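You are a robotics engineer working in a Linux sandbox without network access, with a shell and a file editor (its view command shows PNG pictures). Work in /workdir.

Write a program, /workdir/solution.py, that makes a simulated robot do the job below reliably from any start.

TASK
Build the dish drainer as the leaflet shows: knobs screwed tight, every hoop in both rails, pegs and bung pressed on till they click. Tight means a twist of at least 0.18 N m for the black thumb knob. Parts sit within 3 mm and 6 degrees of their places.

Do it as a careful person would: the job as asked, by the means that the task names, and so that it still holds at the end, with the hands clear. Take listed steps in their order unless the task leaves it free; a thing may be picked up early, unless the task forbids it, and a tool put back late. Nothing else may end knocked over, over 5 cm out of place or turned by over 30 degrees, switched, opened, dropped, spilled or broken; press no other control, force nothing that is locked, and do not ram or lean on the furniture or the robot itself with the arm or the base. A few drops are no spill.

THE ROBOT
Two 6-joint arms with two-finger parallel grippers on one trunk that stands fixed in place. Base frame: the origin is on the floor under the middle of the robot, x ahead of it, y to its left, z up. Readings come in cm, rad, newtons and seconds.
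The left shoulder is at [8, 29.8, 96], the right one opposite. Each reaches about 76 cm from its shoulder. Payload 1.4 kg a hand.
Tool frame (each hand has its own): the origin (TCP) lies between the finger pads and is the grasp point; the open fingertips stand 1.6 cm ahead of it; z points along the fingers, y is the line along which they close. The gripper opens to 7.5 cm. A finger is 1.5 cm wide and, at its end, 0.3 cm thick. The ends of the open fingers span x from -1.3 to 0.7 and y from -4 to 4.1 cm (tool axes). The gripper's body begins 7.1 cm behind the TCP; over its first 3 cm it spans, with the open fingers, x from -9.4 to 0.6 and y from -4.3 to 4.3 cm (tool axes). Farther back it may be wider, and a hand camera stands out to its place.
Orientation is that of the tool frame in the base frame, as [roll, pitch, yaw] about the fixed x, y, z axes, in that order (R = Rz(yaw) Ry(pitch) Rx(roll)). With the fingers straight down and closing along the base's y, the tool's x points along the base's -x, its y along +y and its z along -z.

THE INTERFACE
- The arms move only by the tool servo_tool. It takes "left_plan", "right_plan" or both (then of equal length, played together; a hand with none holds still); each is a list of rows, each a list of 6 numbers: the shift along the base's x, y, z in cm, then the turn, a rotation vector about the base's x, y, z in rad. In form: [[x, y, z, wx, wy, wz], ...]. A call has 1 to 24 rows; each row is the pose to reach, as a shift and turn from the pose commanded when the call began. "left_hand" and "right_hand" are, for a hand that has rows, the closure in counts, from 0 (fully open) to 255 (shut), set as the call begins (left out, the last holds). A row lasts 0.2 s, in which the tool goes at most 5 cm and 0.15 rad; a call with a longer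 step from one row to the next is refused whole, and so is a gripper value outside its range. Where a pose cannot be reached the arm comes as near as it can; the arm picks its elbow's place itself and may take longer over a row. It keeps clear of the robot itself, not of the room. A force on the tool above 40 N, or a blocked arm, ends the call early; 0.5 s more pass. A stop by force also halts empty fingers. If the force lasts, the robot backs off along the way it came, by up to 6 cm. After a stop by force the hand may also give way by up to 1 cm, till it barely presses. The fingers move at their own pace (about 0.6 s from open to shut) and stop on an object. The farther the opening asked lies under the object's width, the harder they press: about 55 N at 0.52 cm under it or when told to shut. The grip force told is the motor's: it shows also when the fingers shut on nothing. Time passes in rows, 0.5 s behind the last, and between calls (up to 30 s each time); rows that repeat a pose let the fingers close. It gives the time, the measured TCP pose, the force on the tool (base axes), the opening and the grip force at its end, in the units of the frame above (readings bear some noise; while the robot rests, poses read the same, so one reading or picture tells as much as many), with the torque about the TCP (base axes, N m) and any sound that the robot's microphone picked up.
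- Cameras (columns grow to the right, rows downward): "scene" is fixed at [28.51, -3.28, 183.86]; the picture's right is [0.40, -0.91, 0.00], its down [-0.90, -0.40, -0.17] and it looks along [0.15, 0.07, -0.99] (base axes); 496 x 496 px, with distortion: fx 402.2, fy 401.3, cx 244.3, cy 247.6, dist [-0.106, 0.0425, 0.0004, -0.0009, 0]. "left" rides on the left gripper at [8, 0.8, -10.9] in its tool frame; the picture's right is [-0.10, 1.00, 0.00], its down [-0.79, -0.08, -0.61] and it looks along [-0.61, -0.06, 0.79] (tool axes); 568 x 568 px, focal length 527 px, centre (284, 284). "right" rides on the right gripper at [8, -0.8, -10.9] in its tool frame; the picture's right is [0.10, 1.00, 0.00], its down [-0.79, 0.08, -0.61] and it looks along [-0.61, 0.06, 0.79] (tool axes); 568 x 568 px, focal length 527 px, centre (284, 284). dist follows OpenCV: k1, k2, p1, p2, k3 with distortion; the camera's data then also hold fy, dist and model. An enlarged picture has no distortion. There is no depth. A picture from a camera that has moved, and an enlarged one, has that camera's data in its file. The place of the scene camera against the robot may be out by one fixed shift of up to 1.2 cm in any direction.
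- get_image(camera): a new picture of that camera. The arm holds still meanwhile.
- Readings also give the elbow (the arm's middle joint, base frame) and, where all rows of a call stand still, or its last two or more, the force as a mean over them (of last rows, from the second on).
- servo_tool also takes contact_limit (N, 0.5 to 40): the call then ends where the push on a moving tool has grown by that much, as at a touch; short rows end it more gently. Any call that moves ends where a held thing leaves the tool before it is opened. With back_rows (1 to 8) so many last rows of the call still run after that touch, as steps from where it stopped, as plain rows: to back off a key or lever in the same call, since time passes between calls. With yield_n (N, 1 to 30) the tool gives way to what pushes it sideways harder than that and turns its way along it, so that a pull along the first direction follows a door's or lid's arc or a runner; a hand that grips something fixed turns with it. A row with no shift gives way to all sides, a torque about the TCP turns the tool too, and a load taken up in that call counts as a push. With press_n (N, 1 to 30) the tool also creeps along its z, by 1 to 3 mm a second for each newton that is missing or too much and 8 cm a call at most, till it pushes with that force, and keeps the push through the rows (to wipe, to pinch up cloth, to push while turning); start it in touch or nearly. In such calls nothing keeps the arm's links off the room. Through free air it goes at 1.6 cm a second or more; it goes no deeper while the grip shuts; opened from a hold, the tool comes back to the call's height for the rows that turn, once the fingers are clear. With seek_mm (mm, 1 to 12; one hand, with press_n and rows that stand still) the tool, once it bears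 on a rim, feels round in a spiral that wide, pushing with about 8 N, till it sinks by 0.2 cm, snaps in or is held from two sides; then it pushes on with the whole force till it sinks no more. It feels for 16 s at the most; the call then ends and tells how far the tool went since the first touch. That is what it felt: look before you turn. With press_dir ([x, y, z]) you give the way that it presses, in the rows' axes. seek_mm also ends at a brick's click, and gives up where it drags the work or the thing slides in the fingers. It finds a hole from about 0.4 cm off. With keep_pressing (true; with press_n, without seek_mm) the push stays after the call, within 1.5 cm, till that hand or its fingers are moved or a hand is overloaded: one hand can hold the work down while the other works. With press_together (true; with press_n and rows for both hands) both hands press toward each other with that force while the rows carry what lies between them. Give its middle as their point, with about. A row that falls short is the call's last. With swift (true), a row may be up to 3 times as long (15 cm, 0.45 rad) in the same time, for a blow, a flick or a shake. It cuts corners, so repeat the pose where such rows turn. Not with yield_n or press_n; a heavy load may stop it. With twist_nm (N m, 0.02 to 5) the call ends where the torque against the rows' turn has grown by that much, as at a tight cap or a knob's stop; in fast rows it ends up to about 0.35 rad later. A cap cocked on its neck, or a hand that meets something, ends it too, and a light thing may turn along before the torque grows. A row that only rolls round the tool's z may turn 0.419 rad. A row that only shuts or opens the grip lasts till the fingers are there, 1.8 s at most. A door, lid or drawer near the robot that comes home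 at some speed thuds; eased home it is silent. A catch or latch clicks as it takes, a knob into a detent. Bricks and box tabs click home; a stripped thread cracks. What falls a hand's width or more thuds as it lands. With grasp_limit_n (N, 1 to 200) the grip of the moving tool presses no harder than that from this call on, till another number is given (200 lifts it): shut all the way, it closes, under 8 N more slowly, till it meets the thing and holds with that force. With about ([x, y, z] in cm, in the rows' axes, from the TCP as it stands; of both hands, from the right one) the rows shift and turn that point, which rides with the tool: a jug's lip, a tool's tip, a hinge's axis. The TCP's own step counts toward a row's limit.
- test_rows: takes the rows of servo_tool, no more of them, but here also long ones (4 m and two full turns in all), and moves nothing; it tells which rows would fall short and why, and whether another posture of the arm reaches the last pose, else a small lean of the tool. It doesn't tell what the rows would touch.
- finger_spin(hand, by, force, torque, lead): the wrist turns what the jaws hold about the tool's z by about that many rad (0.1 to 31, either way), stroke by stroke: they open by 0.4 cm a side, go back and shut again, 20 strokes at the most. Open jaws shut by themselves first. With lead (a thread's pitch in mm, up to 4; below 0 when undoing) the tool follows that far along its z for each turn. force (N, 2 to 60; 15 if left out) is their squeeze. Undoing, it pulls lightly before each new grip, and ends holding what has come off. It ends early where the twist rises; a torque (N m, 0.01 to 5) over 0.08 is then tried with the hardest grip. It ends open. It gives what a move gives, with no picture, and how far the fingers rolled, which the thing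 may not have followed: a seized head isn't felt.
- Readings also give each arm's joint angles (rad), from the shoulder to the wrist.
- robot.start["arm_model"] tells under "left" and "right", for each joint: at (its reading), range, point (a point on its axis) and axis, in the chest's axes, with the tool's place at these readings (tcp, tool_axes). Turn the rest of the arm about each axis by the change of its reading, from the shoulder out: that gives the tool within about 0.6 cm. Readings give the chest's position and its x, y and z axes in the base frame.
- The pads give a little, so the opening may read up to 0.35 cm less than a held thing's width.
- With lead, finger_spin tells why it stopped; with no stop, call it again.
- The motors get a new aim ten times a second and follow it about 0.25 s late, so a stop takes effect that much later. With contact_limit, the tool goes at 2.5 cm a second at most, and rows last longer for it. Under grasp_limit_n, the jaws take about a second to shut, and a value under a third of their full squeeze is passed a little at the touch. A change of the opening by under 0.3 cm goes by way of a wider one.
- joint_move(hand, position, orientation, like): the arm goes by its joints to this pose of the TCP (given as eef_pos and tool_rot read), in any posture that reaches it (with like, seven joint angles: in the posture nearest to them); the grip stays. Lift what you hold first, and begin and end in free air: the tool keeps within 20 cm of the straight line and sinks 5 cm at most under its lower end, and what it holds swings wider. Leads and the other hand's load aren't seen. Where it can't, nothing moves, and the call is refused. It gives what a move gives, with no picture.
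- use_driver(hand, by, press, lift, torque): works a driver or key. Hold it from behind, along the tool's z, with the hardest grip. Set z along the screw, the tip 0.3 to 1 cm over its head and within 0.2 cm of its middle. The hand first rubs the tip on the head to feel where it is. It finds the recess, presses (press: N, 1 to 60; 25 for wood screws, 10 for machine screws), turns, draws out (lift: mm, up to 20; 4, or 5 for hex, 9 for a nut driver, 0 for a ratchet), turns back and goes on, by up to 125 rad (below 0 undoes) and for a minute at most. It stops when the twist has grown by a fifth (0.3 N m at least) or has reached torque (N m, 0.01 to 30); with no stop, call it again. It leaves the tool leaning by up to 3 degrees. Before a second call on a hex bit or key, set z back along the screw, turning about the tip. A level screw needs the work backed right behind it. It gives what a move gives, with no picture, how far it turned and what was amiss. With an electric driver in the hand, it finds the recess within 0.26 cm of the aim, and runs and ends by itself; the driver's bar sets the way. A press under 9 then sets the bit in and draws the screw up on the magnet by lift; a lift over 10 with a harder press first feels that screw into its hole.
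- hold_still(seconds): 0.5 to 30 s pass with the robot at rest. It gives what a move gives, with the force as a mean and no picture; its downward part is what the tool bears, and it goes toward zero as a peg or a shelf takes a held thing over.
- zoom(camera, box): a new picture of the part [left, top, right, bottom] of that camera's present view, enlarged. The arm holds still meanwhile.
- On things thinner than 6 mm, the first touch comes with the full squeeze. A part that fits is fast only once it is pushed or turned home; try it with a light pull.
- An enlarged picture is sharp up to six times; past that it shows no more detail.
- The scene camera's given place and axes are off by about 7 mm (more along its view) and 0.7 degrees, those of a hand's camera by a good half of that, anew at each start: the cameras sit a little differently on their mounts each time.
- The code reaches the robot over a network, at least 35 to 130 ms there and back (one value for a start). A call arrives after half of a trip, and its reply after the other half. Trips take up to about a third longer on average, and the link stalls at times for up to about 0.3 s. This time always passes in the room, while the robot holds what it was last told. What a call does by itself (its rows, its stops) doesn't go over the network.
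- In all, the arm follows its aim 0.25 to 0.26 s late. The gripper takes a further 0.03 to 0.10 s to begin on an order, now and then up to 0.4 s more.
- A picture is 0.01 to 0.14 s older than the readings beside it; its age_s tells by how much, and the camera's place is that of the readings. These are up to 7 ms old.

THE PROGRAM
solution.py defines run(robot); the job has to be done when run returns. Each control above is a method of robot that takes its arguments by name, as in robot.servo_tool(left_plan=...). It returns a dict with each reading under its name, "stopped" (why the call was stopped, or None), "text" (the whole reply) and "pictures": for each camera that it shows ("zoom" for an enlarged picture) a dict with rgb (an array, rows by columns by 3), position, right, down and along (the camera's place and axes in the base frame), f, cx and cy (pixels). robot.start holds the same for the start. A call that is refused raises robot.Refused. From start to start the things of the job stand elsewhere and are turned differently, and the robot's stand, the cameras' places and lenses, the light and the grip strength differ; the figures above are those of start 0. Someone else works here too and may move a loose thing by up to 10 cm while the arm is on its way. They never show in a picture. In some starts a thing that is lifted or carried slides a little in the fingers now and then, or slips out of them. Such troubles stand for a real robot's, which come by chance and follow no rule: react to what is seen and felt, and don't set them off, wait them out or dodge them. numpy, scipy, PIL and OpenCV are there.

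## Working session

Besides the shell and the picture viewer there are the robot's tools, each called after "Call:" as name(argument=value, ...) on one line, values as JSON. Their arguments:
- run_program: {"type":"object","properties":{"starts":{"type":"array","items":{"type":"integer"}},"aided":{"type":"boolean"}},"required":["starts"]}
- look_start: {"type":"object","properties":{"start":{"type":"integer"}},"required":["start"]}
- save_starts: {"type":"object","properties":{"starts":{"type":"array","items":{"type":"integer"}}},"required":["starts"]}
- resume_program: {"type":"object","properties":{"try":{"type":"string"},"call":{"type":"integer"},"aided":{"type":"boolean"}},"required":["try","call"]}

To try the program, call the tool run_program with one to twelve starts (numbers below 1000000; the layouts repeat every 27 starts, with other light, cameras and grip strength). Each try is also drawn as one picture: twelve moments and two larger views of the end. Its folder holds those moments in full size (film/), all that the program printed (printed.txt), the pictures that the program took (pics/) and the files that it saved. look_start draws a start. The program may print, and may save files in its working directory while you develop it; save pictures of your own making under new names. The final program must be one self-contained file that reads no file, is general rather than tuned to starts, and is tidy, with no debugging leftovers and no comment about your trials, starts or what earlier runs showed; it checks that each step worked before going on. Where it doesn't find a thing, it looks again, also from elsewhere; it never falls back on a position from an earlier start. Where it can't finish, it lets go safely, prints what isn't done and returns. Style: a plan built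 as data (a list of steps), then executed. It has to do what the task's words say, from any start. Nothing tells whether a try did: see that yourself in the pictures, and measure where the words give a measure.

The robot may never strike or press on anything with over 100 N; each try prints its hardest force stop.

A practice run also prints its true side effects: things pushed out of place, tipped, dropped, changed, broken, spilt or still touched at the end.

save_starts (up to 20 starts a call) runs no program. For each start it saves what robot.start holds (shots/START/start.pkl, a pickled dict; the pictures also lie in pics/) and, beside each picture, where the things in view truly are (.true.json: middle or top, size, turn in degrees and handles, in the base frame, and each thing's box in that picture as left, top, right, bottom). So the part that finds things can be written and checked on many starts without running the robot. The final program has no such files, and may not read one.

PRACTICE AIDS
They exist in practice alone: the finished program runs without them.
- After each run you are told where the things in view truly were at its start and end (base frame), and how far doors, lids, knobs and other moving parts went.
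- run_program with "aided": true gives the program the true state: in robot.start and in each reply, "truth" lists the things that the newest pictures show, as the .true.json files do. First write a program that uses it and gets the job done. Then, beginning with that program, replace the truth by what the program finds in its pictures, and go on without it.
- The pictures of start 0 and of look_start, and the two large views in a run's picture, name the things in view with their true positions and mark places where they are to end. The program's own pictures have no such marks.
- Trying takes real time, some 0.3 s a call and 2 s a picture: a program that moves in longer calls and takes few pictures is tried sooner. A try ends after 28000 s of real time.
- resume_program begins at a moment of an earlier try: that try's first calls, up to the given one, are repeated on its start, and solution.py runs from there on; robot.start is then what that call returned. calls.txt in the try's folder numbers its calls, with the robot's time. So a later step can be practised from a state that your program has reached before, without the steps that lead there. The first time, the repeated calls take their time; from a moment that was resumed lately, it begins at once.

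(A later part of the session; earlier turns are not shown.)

```bash
cd /workdir && cat src/e_bench.py
```

```text
# ---------------------------------------------------------------- the bench

MAT_THICKNESS = 0.7
TALLEST = 11.5
STOCK = {STAND: 1, RAIL: 2, DIVIDER: 1, PEG: 3, BUNG: 1, CUP: 1, KNOB: 4, HOOP: 6}


class Match(namedtuple("Match", "likeness pose view count", defaults=(1000,))):
    """Matches in one view are ranked by how many edges speak for them."""

    @property
    def evidence(self):
        return (self.likeness - 0.35) * self.count

    def __gt__(self, other):
        return self.evidence > other.evidence


class Thing:
    def __init__(self, shape, T):
        self.shape, self.pose = shape, T
        self.mounted = False
        self.leaning = False


@lru_cache(maxsize=64)
def whole_hand(opening):
    return Shape(hand_shape(opening).solids + [WRIST, CAMERA])


class Bench:
    """What is known of the table, and how the arms get about over it."""

    def __init__(self, robot):
        self.link = Link(robot)
        self.arms = [Arm(self.link, side) for side in ("left", "right")]
        self.things = []
        self.furniture = {"platform": block((-30, 17), (-44, 44), (0, 90)),
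                          "trunk": block((-30, 11), (-37, 37), (0, 101))}
        self.lots = np.random.default_rng(0)
        self.mat = self.table = self.area = None
        self.base = None
        self.scene_error = np.eye(4)
        self.scene_balance = np.ones(3)
        self.whole_scene = None

    def gap(self, shape, T, ignore=(), enough=3.0):
        """The least room between a shape and what is on and round the table."""
        skin = apply(T, shape.skin)
        least = min(enough, *(solid.distance(skin).min() for solid in self.furniture.values()))
        low, high = skin.min(0) - least, skin.max(0) + least
        back = inv(T)
        for thing in self.things:
            if least <= 0 or thing in ignore:
                continue
            at = thing.pose[:3, 3]
            if norm(at - np.clip(at, low, high)) > thing.shape.radius:
                continue
            points = apply(back @ thing.pose, thing.shape.skin)
            for solid in shape.solids:
                near = (abs(points - solid.middle) < solid.half + least).all(1)
                if near.any():
                    least = min(least, solid.distance(points[near]).min())
        return least

    def floor_gap(self, shape, T):
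        if self.mat is None:
            return np.inf
        skin = apply(T, shape.skin)
        return (skin - self.on_ground(skin))[:, 2].min()

    def arm_gap(self, arm, tool):
        moving = [(whole_hand(round(arm.opening, 1)), tool), (WRIST_MOTORS, arm.frames(tool)[3])]
        if arm.held:
            moving.append((arm.held.shape, tool @ arm.hold))
        return min(min(self.gap(*each, [arm.held]), self.floor_gap(*each)) for each in moving)

    def travel(self, arm, goal, rest=3):
        """Goes to a pose by the lowest way that is clear."""
        def lifted(tool, height):
            q = arm.angles(raised(tool, max(height - tool[2, 3], 0)))
            limits = arm.chain.limits + [0.06, -0.06]
            return np.clip(np.clip(q, *limits.T), *(limits.T + arm.errors[OFFSETS]))

        def path(corners):
            poses = []
            for a, b in zip(corners, corners[1:]):
                count = int((abs(b - a) / [0.07, 0.08, 0.1, 0.1, 0.1, 0.12]).max()) + 1
                poses += [arm.placed(q) for q in np.linspace(a, b, count + 1)[1:]]
            return poses

        start = arm.aim
        wanted = min(2.5, self.arm_gap(arm, start), self.arm_gap(arm, goal)) - 0.3
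        ways = []
        for rise in (0, 3, 6, 10, 14, 20, 28):
            height = min(start[2, 3], goal[2, 3]) + rise
            poses = path([arm.angles(start), lifted(start, height), lifted(goal, height), arm.angles(goal)])
            ways.append((min(self.arm_gap(arm, tool) for tool in poses), poses))
            if ways[-1][0] >= wanted:
                break
        least, poses = max(ways, key=lambda way: way[0])
        if least < min(wanted, 0.5):
            raise Trouble(f"the {arm.side} arm has no clear way")
        arm.play(poses, rest)

    def park(self, arm):
        home = pose(arm.chain.foot + arm.errors[FOOT] + [16, 0, 8], downward(0, 20))
        if norm(change(arm.aim, home)) > 0.5:
            self.travel(arm, home, rest=0)

    def scene_view(self, points=None):
        """An enlarged picture from the fixed camera, of some points or of all it sees."""
        size = len(self.link.robot.start["pictures"]["scene"]["rgb"])
        box = [0, 0, size, size] if points is None else self.whole_scene.box_round(points)
        picture = self.link.picture("scene", box)
        bodies = []
        for arm in self.arms:
            bodies += whole_hand(round(arm.opening, 1)).bodies(arm.tool, 2.0)
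            bodies += [(LINK, T, 1.0) for T in arm.frames(arm.tool)[1:3]]
        return View(picture, self.scene_error @ camera_of(picture), bodies, self.scene_balance)

    def find_base(self):
        view = self.whole_scene = self.scene_view()
        places = np.array(list(itertools.product(range(30, 80), range(-35, 35), (70, 75, 80))), float)
        stances = [turn(Z * yaw * DEG) for yaw in range(0, 360, 5)]
        fits = [fit(BASE, T, [view], (1, 1, 3, 0.7, 0.7, 3)) for T in search(BASE, view, stances, places, 0.7)]
        rough = max(fits, key=lambda found: found.support).pose
        view = self.scene_view(apply(rough, circle(HALF_LENGTH + 4, 0)))
        fits = [fit(BASE, rough @ turn(Z * yaw), [view], (0.6, 0.6, 1.5, 0.5, 0.5, 1)) for yaw in (0, np.pi)]
        found = max(fits, key=lambda found: found.support)
        if found.support < 0.35:
            raise Trouble("the base is not to be seen")
        self.scene_balance = self.scene_balance * view.whitening(apply(found.pose, WHITE_FLOOR))
        level = turn(swing(found.pose[:3, 2], Z), found.pose[:3, 3])
        self.scene_error = level @ self.scene_error
        self.base = Thing(BASE, level @ found.pose)
        self.things = [self.base]
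        self.whole_scene = self.scene_view()
        x, _, z = self.base.pose[:3, 3]
        self.furniture["unseen"] = block((18, 150), (-150, 150), (0, z + TALLEST))
        self.furniture["leaflet"] = block((x + 14, 150), (-150, 150), (0, z + 35))

    def viewpoints(self, arm, targets, distance, count, lean=1.0):
        """Clear poses, drawn by lot, from which the hand camera faces one of the targets."""
        found = []
        for _ in range(40 * count):
            axes = downward(*self.lots.uniform((-110, -30, -30), (110, 40, 30)) * lean)
            target = targets[self.lots.integers(len(targets))]
            tool = pose(target - axes @ apply(arm.mount, distance * unit(Z - 0.15 * Y)), axes)
            if arm.room(tool) > 0.15 and self.arm_gap(arm, tool) > 2.5:
                found.append(tool)
            if len(found) == count:
                break
        return found

    def calibrate(self, arm):
        """Finds the errors of an arm's readings by looking at the base from many sides."""
        base, used = self.base.pose, [np.zeros(6)]
        arm.sightings = []
        for k in range(20):
            first = len(used) == 1
            targets = apply(base, [(0, 0, 0)] if first else [(0, y, 0) for y in (-13, -8, 0, 8, 13)])
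            options = self.viewpoints(arm, targets, 42 if first else (34, 38, 31)[k % 3], 25, 0.4 if first else 1)
            if not options:
                continue
            tool = max(options, key=lambda T: norm((arm.angles(T) - used) * [2, 1, 1, 1, 2, 1], axis=1).min())
            arm.set_opening((OPEN, 2.5, 5.0, 1.0)[k % 4])
            self.travel(arm, tool)
            picture = self.link.picture(arm.side)
            in_hand = View(picture, arm.mount)
            found = fit(hand_shape(round(arm.opening, 2)), np.eye(4), [in_hand],
                        np.full(6, 0.3 if first else 0.08), frame=pose(in_hand.eye))
            if found.support > 0.5:
                arm.note(None, inv(found.pose) @ in_hand.camera, found.information, 0.05)
                arm.calibrate()
            view = arm.view(picture)
            doubt = np.array([1, 1, 1, 2, 2, 2]) * max(1.2 - 0.2 * len(used), 0.3)
            guesses = [base]
            if len(used) < 4:
                places = base[:3, 3] + list(itertools.product(range(-10, 11), range(-10, 11), (-4, -2, 0, 2, 4)))
                stances = [pose(rotation=rot(Z * yaw * DEG) @ base[:3, :3]) for yaw in range(-9, 10, 3)]
                guesses += search(BASE, view, stances, places, 0.7)
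            fits = [fit(BASE, T, [view], doubt, frame=pose(view.eye)) for T in guesses]
            fits = [fit(BASE, found.pose, [view], doubt / 2, frame=pose(view.eye)) for found in fits]
            found = max(fits, key=lambda found: (found.support - 0.2) * found.count)
            if found.support > 0.45:
                arm.note(arm.reading, base @ inv(found.pose) @ view.camera, found.information, 0.06)
                used.append(arm.angles(tool))
                if first:
                    arm.balance = arm.balance * view.whitening(apply(found.pose, WHITE_FLOOR))
                if (arm.calibrate() < 6)[[s[0] is not None for s in arm.sightings]].sum() >= 12:
                    break
        else:
            raise Trouble(f"the {arm.side} arm could not be calibrated")
        arm.set_opening(OPEN)

    def shift_base(self, T):
        """Takes a new pose for the base and for all that is mounted on it."""
        motion = T @ inv(self.base.pose)
        for thing in self.things:
            if thing.mounted or thing is self.base:
                thing.pose = motion @ thing.pose

    def level_base(self):
        T = self.base.pose
        self.shift_base(pose([*T[:2, 3], self.table + MAT_THICKNESS], rot(Z * math.atan2(T[1, 0], T[0, 0]))))

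    def assembly(self):
        """The base with its rails, and the bodies that may hide them."""
        members = [self.base] + [rail for rail in self.all_of(RAIL) if rail.mounted]
        shape = Assembly([(thing.shape, inv(self.base.pose) @ thing.pose) for thing in members])
        return shape, self.bodies(*members)

    def refind_base(self, view):
        """Looks for the base anywhere near its last place; tells whether it was there."""
        self.level_base()
        shape, bodies = self.assembly()
        T = self.base.pose
        stances = [pose(rotation=rot(Z * yaw * DEG) @ T[:3, :3]) for yaw in range(-24, 25, 2)]
        fits = [fit(shape, guess, [view], (0.5, 0.5, 0.15, 0.2, 0.2, 1.5), bodies)
                for guess in search(shape, view, stances, grid(T[:3, 3], 12, 12, 0.6), 0.5)]
        found = max(fits, key=lambda found: (found.support - 0.2) * found.count)
        if found.support > 0.45:
            self.shift_base(found.pose)
            self.level_base()
        return found.support > 0.45

    def find_fixture(self, shape, places, rotation=np.eye(3)):
        view = self.whole_scene
        stances = [pose(rotation=rot(Z * yaw * DEG) @ rotation) for yaw in range(-30, 31, 2)]
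        fits = [fit(shape, T, [view], (1, 1, 1e-3, 1e-3, 1e-3, 2)) for T in search(shape, view, stances, places, 0.8)]
        return max(fits, key=lambda found: found.support)

    def find_mat(self):
        """Takes the table, and the walls round it, from where the mat lies."""
        base = self.base.pose
        found = self.find_fixture(MAT, grid(base[:3, 3], 20, 25, 1.0), base[:3, :3])
        if found.support < 0.4:
            raise Trouble("the mat is not to be seen")
        self.table = base[2, 3] - MAT_THICKNESS
        self.mat = Solid(apply(found.pose, MAT.solids[0].points))
        (near, right, _), (far, left, _) = self.mat.points.min(0), self.mat.points.max(0)
        self.furniture["wall"] = block((-50, 150), (right - 99, right - 18), (0, 200))
        self.area = np.array([(near - 4, right - 19), (far + 18, left + 19)])

    def find_leaflet(self):
        behind = np.r_[self.mat.points[:, 0].max() + 9, self.mat.middle[1], self.table]
        found = self.find_fixture(LEAFLET, grid(behind, 10, 40, 1.0))
        if found.support > 0.4:
            self.furniture["leaflet"] = Solid(apply(found.pose, LEAFLET.solids[0].points))

    def inside_mat(self, points):
        return -self.mat.distance(np.c_[points[:, :2], np.full(len(points), self.table - 20)])

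    def on_ground(self, points):
        """The points brought down onto the table, the mat or the base."""
        z = self.table + MAT_THICKNESS * (self.inside_mat(points) > 0)
        in_base = (abs(apply(inv(self.base.pose), points)[:, :2]) < (HALF_WIDTH, HALF_LENGTH)).all(1)
        return np.c_[points[:, :2], np.where(in_base, self.base.pose[2, 3] + FLOOR, z)]

    def bodies(self, *but):
        return [(self.furniture["leaflet"], np.eye(4), 0.5)] + [
            body for thing in self.things if thing not in but
            for body in thing.shape.bodies(thing.pose, -0.15 if thing is self.base else 0.15)]

    def in_sight(self, view, points, bodies):
        return view.shows(points) & ~hidden(view.eye, points, view.hidden_by + bodies)

    def match(self, part, guess, view, bodies, slack, lean=0.02):
        """Fits a part to a view; the likeness, from 0 to 1, counts outline and colour.

        Shifting or turning may move the part's sides by slack, and tilting by lean.
        """
        if self.in_sight(view, apply(guess, part.inner), bodies).mean() < 0.2:
            return Match(0.0, guess, view)
        turns = np.array([lean, lean, slack]) / np.sqrt(guess[:3, :3] ** 2 @ part.leverage ** 2) / DEG
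        found = fit(part, guess, [view], (slack, slack, min(slack, 0.3), *turns), bodies,
                    pose(apply(guess, part.middle)))
        inner = apply(found.pose, part.inner)
        seen = self.in_sight(view, inner, bodies)
        coloured = view.has_colour(part.colour, inner)[seen].sum() / max(seen.sum(), 1)
        likeness = found.support * min(coloured / 0.85, 1) * min(seen.mean() / 0.45, 0.8 + 0.2 * seen.mean())
        usual = guess[2, :3] @ part.rests[0][2, :3] > 0.8
        return Match(likeness * (1.0 if usual else 0.95), found.pose, view, found.count)

    def spot(self, part, view, places, bodies, keep=4, lean=0.02):
        """The best matches for a part at rest on one of the places."""
        places = self.on_ground(places)
        places = places[((places[:, :2] > self.area[0]) & (places[:, :2] < self.area[1])).all(1)]
        middles = [places + apply(rest, part.middle) for rest in part.rests]
        places = places[np.any([view.has_colour(part.colour, middle) for middle in middles], axis=0)]
        places = places[self.in_sight(view, places + apply(part.rests[0], part.middle), bodies)]
        if not len(places):
            return []
        slack = 0.3 + part.radius / 80
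        guesses = search(part, view, part.stances(2 * slack), places, slack, keep)
        return [self.match(part, guess, view, bodies, slack, lean) for guess in guesses]

    def all_of(self, part):
        return [thing for thing in self.things if thing.shape is part]

    def missing(self):
        return [part for part, count in STOCK.items() if len(self.all_of(part)) < count]

    def vacant(self, part, T):
        """Whether a part could be there without passing through a known thing."""
        inner = apply(T, part.inner)
        inside = [solid.distance(apply(inv(at), inner)) < 0 for solid, at, _ in self.bodies()]
        within = [solid.distance(apply(inv(T) @ thing.pose, thing.shape.skin)).min()
                  for thing in self.things for solid in part.solids]
        return np.any(inside, axis=0).mean() < 0.15 and min(within) > -0.9

    def take_stock(self, views, leads, bar):
        """Adds the missing things that the newest view and one from elsewhere agree on."""
        places = grid(np.r_[self.area.mean(0), self.table], *np.ptp(self.area, axis=0) / 2, 0.5)

        def agreement(matches):
            best = max(matches)
            others = [m.likeness for m in matches if norm(m.view.eye - best.view.eye) > 8]
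            return min(best.likeness, max(others, default=0) + 0.1)

        for part in STOCK:
            if part not in self.missing() or not (part is STAND or self.all_of(STAND) or part.radius < 11):
                continue
            bodies = self.bodies()
            for matches in leads[part]:
                matches.append(self.match(part, max(matches).pose, views[-1], bodies, 0.4, 0.2))
            for new in self.spot(part, views[-1], places, bodies, 3 + 2 * STOCK[part], 0.2):
                if new.likeness > 0.4 and self.vacant(part, new.pose):
                    leads[part].append([new] + [self.match(part, new.pose, view, bodies, 0.4, 0.2) for view in views[:-1]])
            for matches in sorted(leads[part], key=agreement, reverse=True):
                T = max(matches, key=lambda m: m.likeness - norm(m.view.eye - m.pose[:3, 3]) / 300).pose
                if agreement(matches) > bar and part in self.missing() and self.vacant(part, T):
                    self.things.append(Thing(part, T))
                    if part is STAND:
                        self.things += [Thing(HOOP, T @ slot) for slot in STAND_SLOTS]

    def sweep(self, near):
        """Views of the table, first from the fixed camera, then by hand wherever least was seen."""
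        cells = grid(np.r_[self.area.mean(0), self.table + 2], *np.ptp(self.area, axis=0) / 2, 3.0)
        cells = cells[self.furniture["leaflet"].distance(cells) > 0]
        if near is None:
            away = np.maximum(-self.inside_mat(cells), 0)
            tiles = grid(np.r_[self.mat.middle[:2] + [4, 0], self.table], 14, 42, 28)
        else:
            away = np.maximum(norm(cells[:, :2] - near[:2], axis=1) - 8, 0)
            tiles = [np.r_[near[:2], self.table]]
        weights = 1 / (1 + (away / 6) ** 2)
        for middle in tiles:
            yield self.scene_view(middle + circle(24, 3))
        while True:
            options = []
            for arm in self.arms:
                targets = self.lots.choice(cells, 40, p=weights / weights.sum())
                for tool in self.viewpoints(arm, targets, self.lots.uniform(32, 44), 12):
                    blank = arm.foresight(tool)
                    shown = blank.shows(cells, 30) & self.in_sight(blank, cells, self.bodies())
                    options.append((shown * np.minimum(48 / norm(cells - blank.eye, axis=1), 1) ** 3, arm, tool))
            shown, arm, tool = max(options, key=lambda option: option[0] @ weights)
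            weights = weights * (1 - 0.8 * shown)
            self.call_on(arm)
            self.travel(arm, tool)
            yield arm.look()

    def survey(self, near=None):
        """Looks round, from above all things, until nothing is missing."""
        self.call_on(None)
        self.furniture["unseen"] = block((18, 150), (-150, 150), (0, self.table + TALLEST))
        views, leads = [], {part: [] for part in STOCK}
        try:
            for view in itertools.islice(self.sweep(near), 30):
                views.append(view)
                self.take_stock(views, leads, max(0.74 - 0.012 * len(views), 0.45))
                view.cues.clear()
                if not self.missing():
                    return
        finally:
            del self.furniture["unseen"]
        raise Trouble(f"a {self.missing()[0].name} is not to be found")

    def call_on(self, arm):
        """Gets every other arm out of the way."""
        self.furniture.pop("idle hand", None)
        for other in self.arms:
            if other is not arm:
                self.park(other)
            if arm not in (other, None):
                self.furniture["idle hand"] = Solid(apply(other.tool, whole_hand(OPEN).skin[::7]))
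```

```bash
cd /workdir && cat src/f_handling.py
```

```text
# ---------------------------------------------------------------- handling

HOVER = 4.5
Move = namedtuple("Move", "cost arm grip opening start end")


class Handler(Bench):
    """Looks at loose things closely, picks them up and puts them down."""

    def nearest_arm(self, point):
        return min(self.arms, key=lambda arm: norm(point[:2] - arm.chain.foot[:2]))

    def loose(self, part=None):
        return [thing for thing in self.things if thing.shape not in (BASE, STAND)
                and not thing.mounted and part in (None, thing.shape)]

    def close_view(self, points, distance, bodies):
        """A slanting view from a hand that shows as much of the points as may be."""
        middle = points.mean(0)
        arm = self.nearest_arm(middle)
        self.call_on(arm)
        if arm.opening < OPEN - 0.3:
            arm.set_opening(OPEN)

        def merit(tool):
            view = arm.foresight(tool)
            shown = (view.shows(points, 25) & self.in_sight(view, points, bodies)).mean()
            slant = min(angle(view.eye - middle, Z), 50 * DEG)
            return 3 * shown + slant - 0.15 * norm(arm.angles(tool) - arm.angles(arm.aim))

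        for farther in (0, 5, 10, 20):
            options = self.viewpoints(arm, [middle], distance + farther, 20)
            if options:
                self.travel(arm, max(options, key=merit))
                return arm.look()
        raise Trouble("there is no place to look from")

    def lose(self, thing):
        """Forgets where a thing was, looks for it afresh and ends the present attempt."""
        self.things.remove(thing)
        self.survey(apply(thing.pose, thing.shape.middle))
        raise Trouble(f"the {thing.shape.name} was not where it had been")

    def examine(self, thing):
        """Finds out just how a thing lies."""
        part, bodies = thing.shape, self.bodies(thing)
        view = self.close_view(apply(thing.pose, part.inner), 20 + 1.2 * part.radius, bodies)
        middle = apply(thing.pose, part.middle)
        resting = self.spot(part, view, grid(middle, 2.5, 2.5, 0.3), bodies, 8)
        best = max(resting, default=Match(0.0, thing.pose, view))
        leaning = [self.match(part, thing.pose, view, bodies, 0.3, 0.15)]
        if max(best, *leaning).likeness < 0.75:
            for guess, axis in itertools.product((best.pose, thing.pose), circle(1, 0, count=6)):
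                tilt = turn(axis * min(0.55 / part.leverage[0], 0.45), apply(guess, part.middle))
                leaning.append(self.match(part, tilt @ guess, view, bodies, 0.3, 0.2))
        leaning.append(self.match(part, max(leaning).pose, view, bodies, 0.1, 0.1))
        thing.leaning = max(leaning).evidence > best.evidence + 0.06 * best.count
        best = max(leaning) if thing.leaning else best
        if best.likeness < 0.4:
            self.lose(thing)
        thing.pose = best.pose

    def track(self, thing, view, slack):
        """Follows a thing as the hand comes nearer."""
        lean = slack / 2 if thing.leaning else 0.015
        found = self.match(thing.shape, thing.pose, view, self.bodies(thing), slack, lean)
        if found.likeness < 0.25:
            raise Trouble(f"the {thing.shape.name} has moved")
        thing.pose = found.pose

    def reach(self, arm, grip, poses, opening, rise=HOVER, ignore=()):
        """Of some poses of a part, the one where a grip is easiest, and its cost."""
        hand, options = whole_hand(round(opening, 1)), []
        for T in poses:
            tool = T @ grip.tool
            if tool[2, 2] < -0.25 and arm.room(tool) > 0.06:
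                room = min(arm.room(tool), arm.room(raised(tool, rise)))
                if room > 0.06:
                    options.append((0.3 / room + 0.2 * abs(arm.angles(tool)[5]), T, tool))
        best = (np.inf, None)
        for cost, T, tool in sorted(options, key=lambda option: option[0]):
            if cost < best[0] - 0.3 and self.floor_gap(hand, tool) > 0.1:
                gap = min(self.gap(hand, raised(tool, h), ignore) for h in (0, 1.5, 3, HOVER))
                if gap > 0.25 and cost + 1 / gap < best[0]:
                    best = (cost + 1 / gap, T)
        return best

    def plan_move(self, thing, ends, grips, rise=HOVER):
        """The best arm and grip to take a thing to one of some poses, or None."""
        part, best = thing.shape, None
        sunk = 0 if part is HOOP and thing.leaning else self.floor_gap(part, thing.pose)
        starts = part.alike(raised(thing.pose, -np.clip(sunk, -0.4, 0.2)))
        for grip, arm in itertools.product(sorted(grips, key=lambda grip: grip.cost), self.arms):
            if best and grip.cost > best.cost - 2:
                break
            for spare in (2.0, 1.0):
                opening = min(grip.width + spare, OPEN)
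                cost, start = self.reach(arm, grip, starts, opening)
                if start is not None:
                    more, end = self.reach(arm, grip, ends, grip.width + 1.0, rise, [thing])
                    if end is not None and (not best or grip.cost + cost + more < best.cost):
                        start = pose(thing.pose[:3, 3], start[:3, :3])
                        best = Move(grip.cost + cost + more, arm, grip, opening, start, end)
                    break
        return best

    def pick(self, thing, move):
        arm, grip = move.arm, move.grip
        thing.pose = move.start
        self.call_on(arm)
        arm.set_opening(move.opening)
        self.travel(arm, raised(thing.pose @ grip.tool, HOVER))
        self.track(thing, arm.look(), 0.25)
        tool = thing.pose @ grip.tool
        arm.play([raised(tool, HOVER)] * 2 + between(raised(tool, HOVER), raised(tool, 0.3), 0.5), rest=3)
        self.track(thing, arm.look(), 0.1)
        arm.line(thing.pose @ grip.tool, 0.2, rest=1)
        arm.set_opening(0)
        if abs(arm.opening - grip.width + 0.1) > 0.3:
            raise Trouble(f"the fingers missed the {thing.shape.name}")
        hold = inv(arm.tool) @ thing.pose
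        point = apply(hold, grip.point)
        hold = pose(-Y * point[1]) @ turn(swing((hold @ grip.tool)[:3, 1], Y), point) @ hold
        arm.held, arm.hold, arm.grip = thing, hold, grip
        arm.line(raised(arm.tool, HOVER), 0.4 if thing.shape is HOOP else 0.8)

    def check_hold(self, arm, view):
        """Measures where the held thing is in the fingers."""
        thing, tool = arm.held, arm.tool
        if arm.opening < arm.grip.width - 0.4:
            raise Trouble(f"the {thing.shape.name} has slipped out")
        frame = tool @ pose(apply(arm.hold, arm.grip.point))
        sway = 8 if thing.shape is HOOP else 1
        spread = np.array([0.04, 0.02, 0.04, 0.1 * sway, 0.4, 0.1])
        fits = [fit(thing.shape, tool @ arm.hold, [view], spread * wide, self.bodies(thing), frame)
                for wide in (1, [8, 1, 8, 4, 12, 2])]
        slid = fits[1].support > fits[0].support + 0.08
        found = fits[int(slid)]
        if found.support < 0.3:
            raise Trouble(f"the {thing.shape.name} is not seen in the fingers")
        thing.pose, arm.hold = found.pose, inv(tool) @ found.pose

    def let_go(self, arm):
        thing = arm.held
        thing.pose = arm.tool @ arm.hold
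        arm.held = None
        arm.set_opening(min(arm.grip.width + 1.0, OPEN))
        arm.line(raised(arm.aim, HOVER), 0.6, rest=2)

    def put_down(self, arm, end):
        part = arm.held.shape
        self.travel(arm, raised(end @ inv(arm.hold), 3.0))
        self.check_hold(arm, arm.look())
        tool = end @ inv(arm.hold)
        arm.line(raised(tool, 0.6), 0.6)
        arm.creep(raised(tool, -0.15 if part.radius < 12 else -0.25), 0.25)
        self.let_go(arm)

    def free_places(self, thing, rotation, near, lane):
        """Places with room round them, nearest first: for each, the poses that fit there."""
        part = thing.shape
        front, right = self.mat.points[:, :2].min(0) - [0, 15]
        back, left = self.mat.points[:, :2].max(0) + [0, 16]
        places = self.on_ground(grid(np.r_[self.area.mean(0), 0], *np.ptp(self.area, axis=0) / 2, 1.5))
        standing = part.standing(rotation)
        footprint = apply(standing, part.inner[::len(part.inner) // 30 + 1] / 0.75 - part.middle / 3)
        footprint = (footprint[:, None] + circle(1.0, 0, count=4)).reshape(-1, 3)
        taken = []
        for place in places[np.argsort(norm(places[:, :2] - near[:2], axis=1))]:
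            if any(norm(place - other) < 4 for other in taken):
                continue
            poses = []
            for yaw in range(0, 360, 15):
                spot = pose(place, rot(Z * yaw * DEG))
                under = self.on_ground(apply(spot, footprint))
                if ((under[:, 2] == place[2]).all() and (under[:, :2] > (front, right)).all()
                        and (under[:, :2] < (back, left)).all()
                        and all(solid.distance(under).min() > 0 for solid in lane)
                        and self.gap(part, spot @ standing, [thing]) > 2.2):
                    poses.append(spot @ standing)
            if poses:
                taken.append(place)
                yield poses

    def set_aside(self, thing, near, lane=()):
        """Moves a thing to a free place, upright if that can be done, else a step toward it."""
        part = thing.shape
        tilt = angle(thing.pose[:3, 2], Z)
        rests = [rest[:3, :3] for rest in part.rests]
        if tilt > 1 and part in (KNOB, BUNG):
            rests[1:1] = [rot(Y * lean * DEG) for lean in (8, -8, 16, -16)]
        if tilt > 2.4:
            rests[-1:-1] = [rests[-2].T]
        for rotation in rests:
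            for ends in itertools.islice(self.free_places(thing, rotation, near, lane), 10):
                move = self.plan_move(thing, ends, part.grips)
                if move:
                    self.pick(thing, move)
                    self.put_down(move.arm, move.end)
                    return
        raise Trouble(f"the {part.name} cannot be gripped where it lies")

    def lane(self, goal):
        """The room that the base sweeps on its way to a place, with room for the fingers."""
        rim = apply(self.base.pose, block((-HALF_WIDTH - 2, HALF_WIDTH + 2), (-HALF_LENGTH - 2, HALF_LENGTH + 2), (-2, 20)).points)
        return Solid(np.r_[rim, rim + goal - self.base.pose[:3, 3]])

    def in_lane(self, lane, things):
        return [thing for thing in things if lane.distance(apply(thing.pose, thing.shape.points)).min() < 0]

    def working_place(self):
        """Where the base should stand so that a hand can turn straight above each stud."""
        base = self.base.pose
        front = self.mat.points[:, 0].min()

        def cost(goal):
            way, lane = goal - base[:3, 3], self.lane(goal)
            studs = apply(base, [(*stud, 0) for stud in STUDS]) + way
            far = max(min(norm((stud - arm.frames(arm.aim)[0, :3, 3])[:2]) for arm in self.arms) for stud in studs)
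            overhang = max(front - (goal[0] - HALF_WIDTH), 0)
            return (max(far - 43.5, 0) ** 2 + 0.3 * overhang ** 2 + 0.15 * norm(way)
                    + len(self.in_lane(lane, self.loose())) + 99 * len(self.in_lane(lane, self.all_of(STAND))))

        return min(grid(base[:3, 3] - 10 * X, 12, 18, 1.0), key=cost)

    def pull_base(self, goal):
        """Slides the base by its rim, held where the pull runs through its middle."""
        base = self.base.pose
        way = goal - base[:3, 3]
        half = np.array([HALF_WIDTH, HALF_LENGTH]) - 0.2
        point = (way @ base[:3, :3])[:2]
        across = np.argmax(abs(point) / half)
        point *= half[across] / abs(point[across])
        options = []
        for aside, yaw, roll, arm in itertools.product((0, -2, 2, -4, 4), (0, 180), (0, -7, 7), self.arms):
            at = point.copy()
            at[1 - across] = np.clip(at[1 - across] + aside, 3 - half[1 - across], half[1 - across] - 3)
            for grip in pinches((*at, RIM - 0.4), 0.4, 0.25, abs(aside) + abs(roll), yaw + 90 - 90 * across, roll)[22:27]:
                cost, _ = self.reach(arm, grip, [base], 2.4)
                options.append((cost + grip.cost, arm, grip))
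        cost, arm, grip = min(options, key=lambda option: option[0])
        if cost == np.inf:
            raise Trouble("the rim of the base is out of reach")
        self.call_on(arm)
        arm.set_opening(2.4)
        self.travel(arm, raised(base @ grip.tool, HOVER))
        self.track_base(arm.look(), grip.point, 3.0)
        tool = self.base.pose @ grip.tool
        arm.line(raised(tool, 0.5), 0.7)
        arm.creep(tool, 0.25)
        arm.set_opening(0)
        if not 0.15 < arm.opening < 0.8:
            raise Trouble("the fingers missed the rim")
        end = pose(way) @ tool
        for force in (3, 4.5, 6, 8):
            left = (end[:3, 3] - arm.tool[:3, 3]) @ unit(way)
            if left > 0.6:
                path = between(pose(-left * unit(way)) @ end, end, 0.6)
                arm.play([arm.pushing(T, force * unit(way)) for T in path], rest=2)
        arm.line(arm.tool, 0.6)
        self.shift_base(pose((arm.tool - tool)[:3, 3]) @ self.base.pose)
        self.level_base()
        arm.set_opening(2.0)
        arm.line(raised(arm.aim, HOVER))

    def track_base(self, view, point, doubt=1.0):
        """Measures the base against the hand, most exactly round a point of the base."""
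        shape, bodies = self.assembly()
        base = self.base.pose
        about = apply(base, point)
        guess = turn(swing(base[:3, 2], Z), about) @ base
        spread = np.array([0.12 * doubt, 0.12 * doubt, 0.08 + 0.04 * doubt, 0.4, 0.4, 0.3 * doubt])
        found = fit(shape, guess, [view], spread, bodies, pose(about))
        if found.support > 0.4:
            self.shift_base(found.pose)
        elif doubt < 6:
            self.track_base(view, point, 6.0)
        else:
            raise Trouble("the base has moved")

    def check_base(self):
        """Finds the base again, by hand or else with the fixed camera."""
        for _ in range(2):
            if self.refind_base(self.close_view(apply(self.base.pose, BASE.skin[::9]), 38, [])):
                return
            self.call_on(None)
            self.refind_base(self.scene_view(apply(self.base.pose, circle(32, 0))))
        raise Trouble("the base is not to be found")

    def bring_base_near(self):
        goal = self.working_place()
        lane = self.lane(goal)
        while blocking := self.in_lane(lane, self.loose()):
            thing = max(blocking, key=lambda thing: apply(thing.pose, thing.shape.points)[:, 2].max())
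            self.examine(thing)
            middle = apply(thing.pose, thing.shape.middle)
            foot = self.nearest_arm(middle).chain.foot
            self.set_aside(thing, foot + 34 * X, [lane])
        for _ in range(3):
            if norm(goal - self.base.pose[:3, 3]) > 1.5:
                self.pull_base(goal)
                self.check_base()
```

```bash
cd /workdir && cat src/g_building.py; cat dev/harness.py build.py dev/off.py dev/lg.sh dev/show.py dev/ed.py; cat exp/x8.py exp/x5.py; ls dev
```

```text
# ---------------------------------------------------------------- building

# A step brings a part to its seat on the base. It meets what guides it at entry above the seat,
# with its feet (points of the part), and is then laid down, screwed or clicked on.
Step = namedtuple("Step", "part seat entry fasten feet", defaults=([(0, 0, 0)],))
RAIL_TOP = FLOOR + 2.0
KNOB_CLEARANCE = 0.4
TIGHT = 0.38
PLAN = (
    [Step(RAIL, pose((x, 5.5, FLOOR), rot(Z * 90 * DEG)), STUD_TOP - FLOOR, "lay", [11.5 * X, -11.5 * X])
     for x in (5, -5)]
    + [Step(KNOB, pose((*stud, RAIL_TOP)), STUD_TOP - RAIL_TOP, "screw") for stud in STUDS]
    + [Step(BUNG, pose((*DRAIN, DRAIN_TOP - 0.86)), 0.86, "click")]
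    + [Step(HOOP, pose((0, 5.5 + y, FLOOR)), 2.0, "lay", [5 * X, -5 * X]) for y in HOOP_HOLES]
    + [Step(CUP, pose((*RING, FLOOR)), RING_TOP - FLOOR, "lay")]
    + [Step(DIVIDER, pose((*RING, FLOOR + 0.2)), 7.8, "lay")]
    + [Step(PEG, pose((*pin, FLOOR)), PIN_TOP - FLOOR, "click") for pin in PINS]
)


class Builder(Handler):
    """Carries out the steps of the plan."""

    def prepare(self):
        self.furniture["unseen"] = block((18, 150), (-150, 150), (0, 88))
        self.call_on(None)
        self.find_base()
        self.find_mat()
        self.find_leaflet()
        for arm in self.arms:
            self.call_on(arm)
            self.calibrate(arm)
        self.survey()

    def fetch(self, step):
        """Picks up a part in a grip that can mount it, first putting it where that is possible."""
        part, seat = step.part, self.base.pose @ step.seat
        grips = [grip for grip in part.grips if step.fasten != "screw" or grip.cost == 0]
        foot = self.nearest_arm(seat[:3, 3]).chain.foot
        for _ in range(5):
            thing = min(self.loose(part), key=lambda thing: norm((thing.pose[:3, 3] - foot)[:2]))
            self.examine(thing)
            move = self.plan_move(thing, part.alike(seat), grips, step.entry + 3)
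            if move:
                self.pick(thing, move)
                return move.arm, step._replace(seat=inv(self.base.pose) @ move.end)
            self.set_aside(thing, apply(self.base.pose, (0, -3, 0)))
        raise Trouble(f"the {part.name} cannot be gripped as it has to be")

    def above(self, arm, step, height):
        """The tool's pose that holds the part so high above its seat."""
        return self.base.pose @ raised(step.seat, height) @ inv(arm.hold)

    def standoff(self, arm, step):
        """Where the feet of the held part are, seen from their places."""
        return apply(inv(self.base.pose @ step.seat) @ arm.tool @ arm.hold, step.feet) - step.feet

    def sight(self, arm, step, doubt=1.0):
        view = arm.look()
        self.check_hold(arm, view)
        self.track_base(view, step.seat[:3, 3], doubt)
        say("   standoff", self.standoff(arm, step).ravel(), "hold", arm.hold[:3, 3], "basez", self.base.pose[2, 3] - self.table)

    def enter(self, arm, step):
        """Tries whether the part goes onto its guides; if not, lifts it off again."""
        arm.line(self.above(arm, step, step.entry - 0.7), 0.3)
        say("   enter", self.standoff(arm, step).ravel(), step.entry, arm.read("contact_force"), arm.read("torque"))
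        if self.standoff(arm, step)[:, 2].max() < step.entry - 0.3:
            return True
        arm.line(self.above(arm, step, step.entry + 0.6), rest=3)
        return False

    def press(self, arm, step, force, **options):
        arm.press(force, **options)
        say("   press", force, self.standoff(arm, step).ravel(), arm.read("contact_force"), arm.read("torque"))

    def lay(self, arm, step):
        arm.line(self.above(arm, step, -0.1), 0.3)
        say("   laid", self.standoff(arm, step).ravel(), arm.read("contact_force"), arm.read("torque"))
        self.press(arm, step, 3)
        self.sight(arm, step)

    def stroke(self, arm, step):
        """The longest clockwise row of seats through which the hand can turn a knob."""
        rows, hand = [[]], whole_hand(4.0)
        for yaw in np.arange(0, 4 * np.pi, 0.14):
            turned = step._replace(seat=step.seat @ turn(-Z * yaw))
            tool = self.above(arm, turned, 0)
            if min(arm.room(tool), arm.room(raised(tool, 5))) > 0.06 and self.gap(hand, tool, [arm.held]) > 0.25:
                rows[-1].append(turned)
            else:
                rows.append([])
        return max(rows, key=len)

    def height(self, thing, step, view):
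        """How far above its seat a part sits on its guides."""
        seat = self.base.pose @ step.seat
        fits = [fit(step.part, raised(seat, h), [view], (0.03, 0.03, 0.3, 0.7, 0.7, 0.2), self.bodies(thing))
                for h in (0, min(step.entry, 1.2) / 2)]
        found = max(fits, key=lambda found: found.support)
        if found.support < 0.35:
            raise Trouble(f"the {step.part.name} is not in its place")
        return (inv(seat) @ found.pose)[2, 3]

    def tighten(self, arm, row):
        """Turns on by little until the knob is tight; tells whether the stroke sufficed."""
        tools = [self.above(arm, step, KNOB_CLEARANCE) for step in row]
        now = np.argmin([norm(change(arm.tool, tool)[3:]) for tool in tools])
        for tool in tools[now + 1:]:
            arm.play([tool], rest=2)
            say("   twist", arm.read("torque"), _six(change(arm.order, arm.reading)), arm.opening)
            if arm.read("torque")[2] > TIGHT:
                return True
        return False

    def screw(self, arm, step):
        row = self.stroke(arm, step)
        arm.play([self.above(arm, each, 0.2) for each in row[1:]])
        arm.hold = inv(arm.grip.tool)
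        for _ in range(int(400 / len(row))):
            arm.set_opening(5.0)
            arm.play([self.above(arm, each, KNOB_CLEARANCE) for each in row[::2][::-1]], rest=3, swift=True)
            view = arm.look()
            self.track_base(view, step.seat[:3, 3])
            height = self.height(arm.held, step, view)
            say("   back", height, self.standoff(arm, step))
            if norm(self.standoff(arm, step) - Z * KNOB_CLEARANCE) > 0.25:
                arm.line(self.above(arm, step, KNOB_CLEARANCE), rest=2)
            arm.set_opening(0)
            say("   shut", self.standoff(arm, step), arm.opening)
            if abs(arm.opening - arm.grip.width) > 0.35:
                raise Trouble("the fingers missed the knob")
            tools = [self.above(arm, each, KNOB_CLEARANCE) for each in row]
            if height > 0.2:
                arm.play(tools[2::2], swift=True)
            elif arm.play(tools[1:25], twist_nm=0.15) and self.tighten(arm, row):
                return
            say("   turned", self.standoff(arm, row[-1]), arm.opening, arm.read("torque"))
        raise Trouble("the knob does not get tight")

    def click(self, arm, step):
        self.press(arm, step, 22, seek_mm=4)
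        self.link.call("hold_still", seconds=1)
        say("   after", self.standoff(arm, step).ravel(), arm.read("contact_force"), arm.read("torque"))
        self.sight(arm, step)

    def mount(self, step):
        arm, step = self.fetch(step)
        thing = arm.held
        if step.fasten == "screw":
            step = self.stroke(arm, step)[0]
        self.travel(arm, self.above(arm, step, step.entry + 3))
        self.sight(arm, step, 2.0)
        for _ in range(5):
            arm.line(self.above(arm, step, step.entry + 0.6), 0.5, rest=3)
            self.sight(arm, step)
            arm.line(self.above(arm, step, step.entry + 0.3), 0.2, rest=3)
            say("   ready", self.standoff(arm, step).ravel())
            if step.fasten == "click" or self.enter(arm, step):
                break
        else:
            raise Trouble(f"the {step.part.name} does not go in")
        getattr(self, step.fasten)(arm, step)
        self.let_go(arm)
        thing.mounted, thing.pose = True, self.base.pose @ step.seat
        view = arm.look()
        self.track_base(view, step.seat[:3, 3])
        say("   HEIGHT", self.height(thing, step, view))
        self.level_base()

    def recover(self):
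        """Gets the hands empty and clear after a failed attempt."""
        for arm in self.arms:
            if arm.held and arm.opening < arm.grip.width - 0.4:
                arm.held = None
            if not arm.held and arm.read("grasp_force") > 3:
                arm.set_opening(min(arm.opening + 1.0, OPEN))
            for _ in range(6):
                higher = raised(arm.tool, 2.5)
                if self.arm_gap(arm, arm.tool) < 2.0 and arm.room(higher) > 0.02:
                    arm.line(higher, 0.6)

    def attempt(self, action, *arguments):
        for tries_left in range(4, -1, -1):
            try:
                return action(*arguments)
            except Trouble:
                if not tries_left or any(arm.held for arm in self.arms):
                    raise
                self.recover()



# ================= DEV HARNESS
import pickle as _pk, sys as _sys, time as _time, traceback as _tb
np.set_printoptions(suppress=True,precision=2,linewidth=200)
_D=dict(views=[],fits=[],calls=0,pics=0,log=open('log.txt','w'),moves=[],t=0)
def say(*a): print(f"[{_D['calls']} p{_D['pics']-1} {_D['t']:.0f}s]",*a,file=_D['log'],flush=True)
def _six(v): return np.asarray(v)*[1,1,1,57.3,57.3,57.3]
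_call=Link.call
def _c(self,name,**k):
    r=_call(self,name,**k);_D['calls']+=1;_D['t']=r.get('time_s',_D['t'])
    for p in r.get('pictures',{}).values(): p['n']=_D['pics'];p['cam']=k.get('camera');_D['pics']+=1
    L=[l for l in r['text'].split('\n') if l and not l.startswith(('left_','right_','chest','time_s')) and 'allow a turn' not in l]
    if r['stopped'] or L and name not in('get_image','zoom'): say('REPLY',name,bool(r['stopped']),L)
    if 'left_eef_pos' in r: _D['moves'].append((_D['calls'],name,{a:b for a,b in k.items() if 'plan' not in a},{a:b for a,b in r.items() if a not in('pictures','text','truth')}))
    return r
Link.call=_c
_vinit=View.__init__
def _v(self,picture,camera,hidden_by=(),balance=1.):
    _vinit(self,picture,camera,hidden_by,balance);self.id=len(_D['views'])
    if 'n' not in picture: return
    _D['views'].append(dict({a:b for a,b in picture.items() if a!='rgb'},camera=camera,balance=balance,hidden=[(s.points if len(s.points)<60 else s.points[::3],T,m) for s,T,m in hidden_by]))
View.__init__=_v
_fit=fit
def _nm(shape): return getattr(shape,'name',None) or next((k for k,v in globals().items() if v is shape),type(shape).__name__)
def fit(shape,guess,views,spread,bodies=(),frame=None):
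    f=_fit(shape,guess,views,spread,bodies,frame)
    _D['fits'].append(dict(shape=_nm(shape),guess=guess,views=[v.id for v in views],spread=spread,frame=frame,pose=f.pose,support=f.support,count=f.count,call=_D['calls'],by=_sys._getframe(1).f_code.co_name,info=f.information))
    say(f"  fit#{len(_D['fits'])-1} {_D['fits'][-1]['by']} {_nm(shape)} s={f.support:.2f} n={f.count} at {f.pose[:3,3]} d={_six(change(guess,f.pose))}")
    return f
def _dump(): _pk.dump({k:_D[k] for k in _D if k!='log'},open('log.pkl','wb'))
def _fmt(a):
    if isinstance(a,Thing): return f"{_nm(a.shape)}@{a.pose[:3,3]} T{angle(a.pose[:3,2],Z)/DEG:.0f}"
    if isinstance(a,Arm): return a.side
    if isinstance(a,View): return f"v{a.id}"
    if isinstance(a,np.ndarray): return str(a[:3,3]) if a.shape==(4,4) else str(a) if a.size<7 else ''
    if isinstance(a,Move): return f"move({a.arm.side} c={a.cost:.1f} g={a.grip.cost:.2f} z0={(a.start@a.grip.tool)[:3,2]} to {a.end[:3,3]} x1={(a.end@a.grip.tool)[:3,0]})"
    if isinstance(a,(str,int,float)): return f"{a:.2f}" if isinstance(a,float) else str(a)
    return getattr(a,'name','')
def _wrap(cls,n):
    f=getattr(cls,n)
    def g(self,*a,**k):
        say(n.upper(),*map(_fmt,a))
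        try: r=f(self,*a,**k)
        except Trouble as e:
            if not hasattr(e,'said'): e.said=1;say('TROUBLE in',n,e)
            raise
        if isinstance(r,(float,bool,np.bool_)): say('  ->',_fmt(r) or r)
        return r
    setattr(cls,n,g)
_top=globals().get('Builder',Handler)
for _n in 'survey examine pick put_down let_go set_aside pull_base check_base lose mount screw recover inspect tighten'.split():
    if hasattr(_top,_n): _wrap(_top,_n)
_SH={_nm(s):s for s in [BASE,*STOCK]}
def checkpoint(b,name=''):
    s={k:v for k,v in b.__dict__.items() if k not in('link','arms','things','base','furniture','mat','whole_scene')}
    w=b.whole_scene;th=lambda t:dict(t.__dict__,shape=_nm(t.shape))
    st={k:v for k,v in b.link.robot.start.items() if k!='pictures'};st['pictures']={c:dict(p,rgb=p['rgb'].shape) for c,p in b.link.robot.start['pictures'].items()}
    _pk.dump(dict(s=s,start=st,arms=[{k:v for k,v in a.__dict__.items() if k in('order','given_mount','errors','balance','friction')} for a in b.arms],things=[th(t) for t in b.things],furn={k:v.points for k,v in b.furniture.items()},mat=b.mat.points,whole=(w.f,w.centre,w.raw.shape,w.camera),calls=_D['calls']),open(f"cp_{_D['calls']}.pkl",'wb'));say('CHECKPOINT',_D['calls'],name)
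def restore(cls,robot,data):
    import base64;c=_pk.loads(base64.b64decode(data));now=robot.start;st=c['start']
    for p in st['pictures'].values(): p['rgb']=np.zeros(p['rgb'],np.uint8)
    class R:
        start=st
        def __getattr__(s,n): return getattr(robot,n)
    b=cls(R());b.link.readings=now;b.__dict__.update(c['s']);b.things=[];_D['calls']=c['calls']
    if 'left_eef_pos' not in now: b.link.call('hold_still',seconds=.5)
    for a,d in zip(b.arms,c['arms']): a.__dict__.update(d)
    for d in c['things']: t=Thing(None,None);t.__dict__.update(d,shape=_SH[d['shape']]);b.things.append(t)
    b.base=b.things[0];b.furniture={k:Solid(v) for k,v in c['furn'].items()};b.mat=Solid(c['mat']);f,ce,sh,cam=c['whole']
    b.whole_scene=View(dict(rgb=np.zeros(sh,np.uint8),f=f,cx=ce[0]+.5,cy=ce[1]+.5),cam)
    return b
_run=run
def run(robot):
    t=_time.time()
    try: _run(robot)
    except Exception: _tb.print_exc(file=_sys.stdout)
    finally: print('calls',_D['calls'],'pics',_D['pics'],'sim',_D['t'],'real',round(_time.time()-t),'cpu',round(_time.process_time()));_dump()
import glob,sys
s=''.join(open(f).read() for f in sorted(glob.glob('/workdir/src/*.py')))
if sys.argv[1:]!=['final']:
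    import base64
    s+=''.join('\n'+(f'STATE={base64.b64encode(open(f,"rb").read())}' if f.endswith('.pkl') else open(f).read()) for f in sys.argv[1:])+open('/workdir/dev/harness.py').read()
open('/workdir/solution.py','w').write(s.rstrip()+'\n');compile(s,'s','exec')
# offline: b=offline('012_start9',130)
import sys;sys.path.insert(0,'/workdir/dev')
from lib import *
load(globals())
import base64,pickle as _pk
_h=open('/workdir/dev/harness.py').read()
_D={}
exec(_h[_h.index('def _nm'):_h.index('def fit(')]);exec(_h[_h.index('_SH='):_h.index('def checkpoint')]);exec(_h[_h.index('def restore'):_h.index('_run=run')])
def offline(name,n):
    R=Run(name);rd=[m[3] for m in R.D['moves'] if m[0]<=n][-1]
    class Rob:
        start=rd
        class Refused(Exception): pass
    b=restore(globals().get('Builder',Handler),Rob(),base64.b64encode(open(f'{R.dir}/cp_{n}.pkl','rb').read()))
    return b,R
def plot(b,extra=(),path='/workdir/tmp/a.png'):
    im=np.full((420,780,3),255,np.uint8);px=lambda P:np.c_[390-P[:,1]*6,(85-P[:,0])*6].astype(np.int32)
    def poly(P,c,t=1): cv2.polylines(im,[cv2.convexHull(px(P))],True,c,t)
    poly(b.mat.points,(255,150,100))
    for s in b.furniture.values(): poly(s.points,(150,150,150))
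    for t in b.things:
        for s in t.shape.solids: poly(apply(t.pose,s.points),(0,0,0))
    for P in extra: poly(P,(0,0,255))
    cv2.imwrite(path,im)
#!/bin/bash
# lg.sh run [from-call] : log without candidate fits
grep -v -E "fit#[0-9]+ (match|calibrate|<listcomp>|find_|refind)" /workdir/runs/$1/log.txt | awk -v a=${2:-0} -v b=${3:-99999} '{n=substr($1,2)+0; if(n>=a&&n<=b)print}' | tr -s ' ' | cut -c1-${4:-200}
# show.py run cols size pic[:fit,fit] ...
exec(open('/workdir/dev/off.py').read())
R=Run(sys.argv[1]);ims=[];n=int(sys.argv[3])
SH=dict(_SH,Assembly=Assembly([(BASE,np.eye(4))]+[(RAIL,s.seat) for s in PLAN[:2]]),MAT=MAT,LEAFLET=LEAFLET)
for a in sys.argv[4:]:
    p,*fs=a.replace(':',',').split(',');crop=p.endswith('c');p=p.rstrip('c')
    v=R.pic(int(p));it=[(SH[R.fits[int(k)]['shape']],R.fits[int(k)]['pose'],c) for k,c in zip(fs,[(255,0,0),(0,255,0),(255,0,255)])]
    ims.append(cv2.resize(overlay(v,it,text=a,scale=3 if crop else 1,crop=crop and n),(n,n),interpolation=cv2.INTER_AREA))
sheet(ims,int(sys.argv[2]))
def ed(f,*pairs):
    import glob
    p=glob.glob(f'/workdir/src/{f}_*.py')[0] if len(f)==1 else '/workdir/'+f;s=open(p).read()
    for a,b in zip(pairs[::2],pairs[1::2]):
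        if isinstance(a,tuple):
            i=s.index(a[0]);j=s.index(a[1],i+1) if a[1] else len(s);s=s[:i]+b+s[j:]
        else:
            assert s.count(a)==1,(s.count(a),a);s=s.replace(a,b)
    open(p,'w').write(s)
def cp(b,n=''): b.link.call('hold_still',seconds=.5);checkpoint(b,n)
def run(robot):
    b=restore(Builder,robot,STATE)
    for k in(7,8,13,14,15,4):
        b.attempt(b.mount,PLAN[k]);cp(b)
def cp(b,n=''): b.link.call('hold_still',seconds=.5);checkpoint(b,n)
def run(robot):
    b=restore(Builder,robot,STATE)
    b.all_of(CUP)[0].pose=pose((41.6,-28,74.28))
    b.all_of(RAIL)[1].pose=pose((37.3,9.75,74.28),rot(Z*89*DEG))
    b.attempt(b.bring_base_near);cp(b,'pulled')
    for s in PLAN[:2]: b.attempt(b.mount,s);cp(b,'rail')
draw.py
ed.py
harness.py
lg.sh
lib.py
m_base.py
m_close.py
m_rest.py
measure.py
mont.py
mv.py
off.py
old
show.py
t.py
t_stock.py
util.py
```

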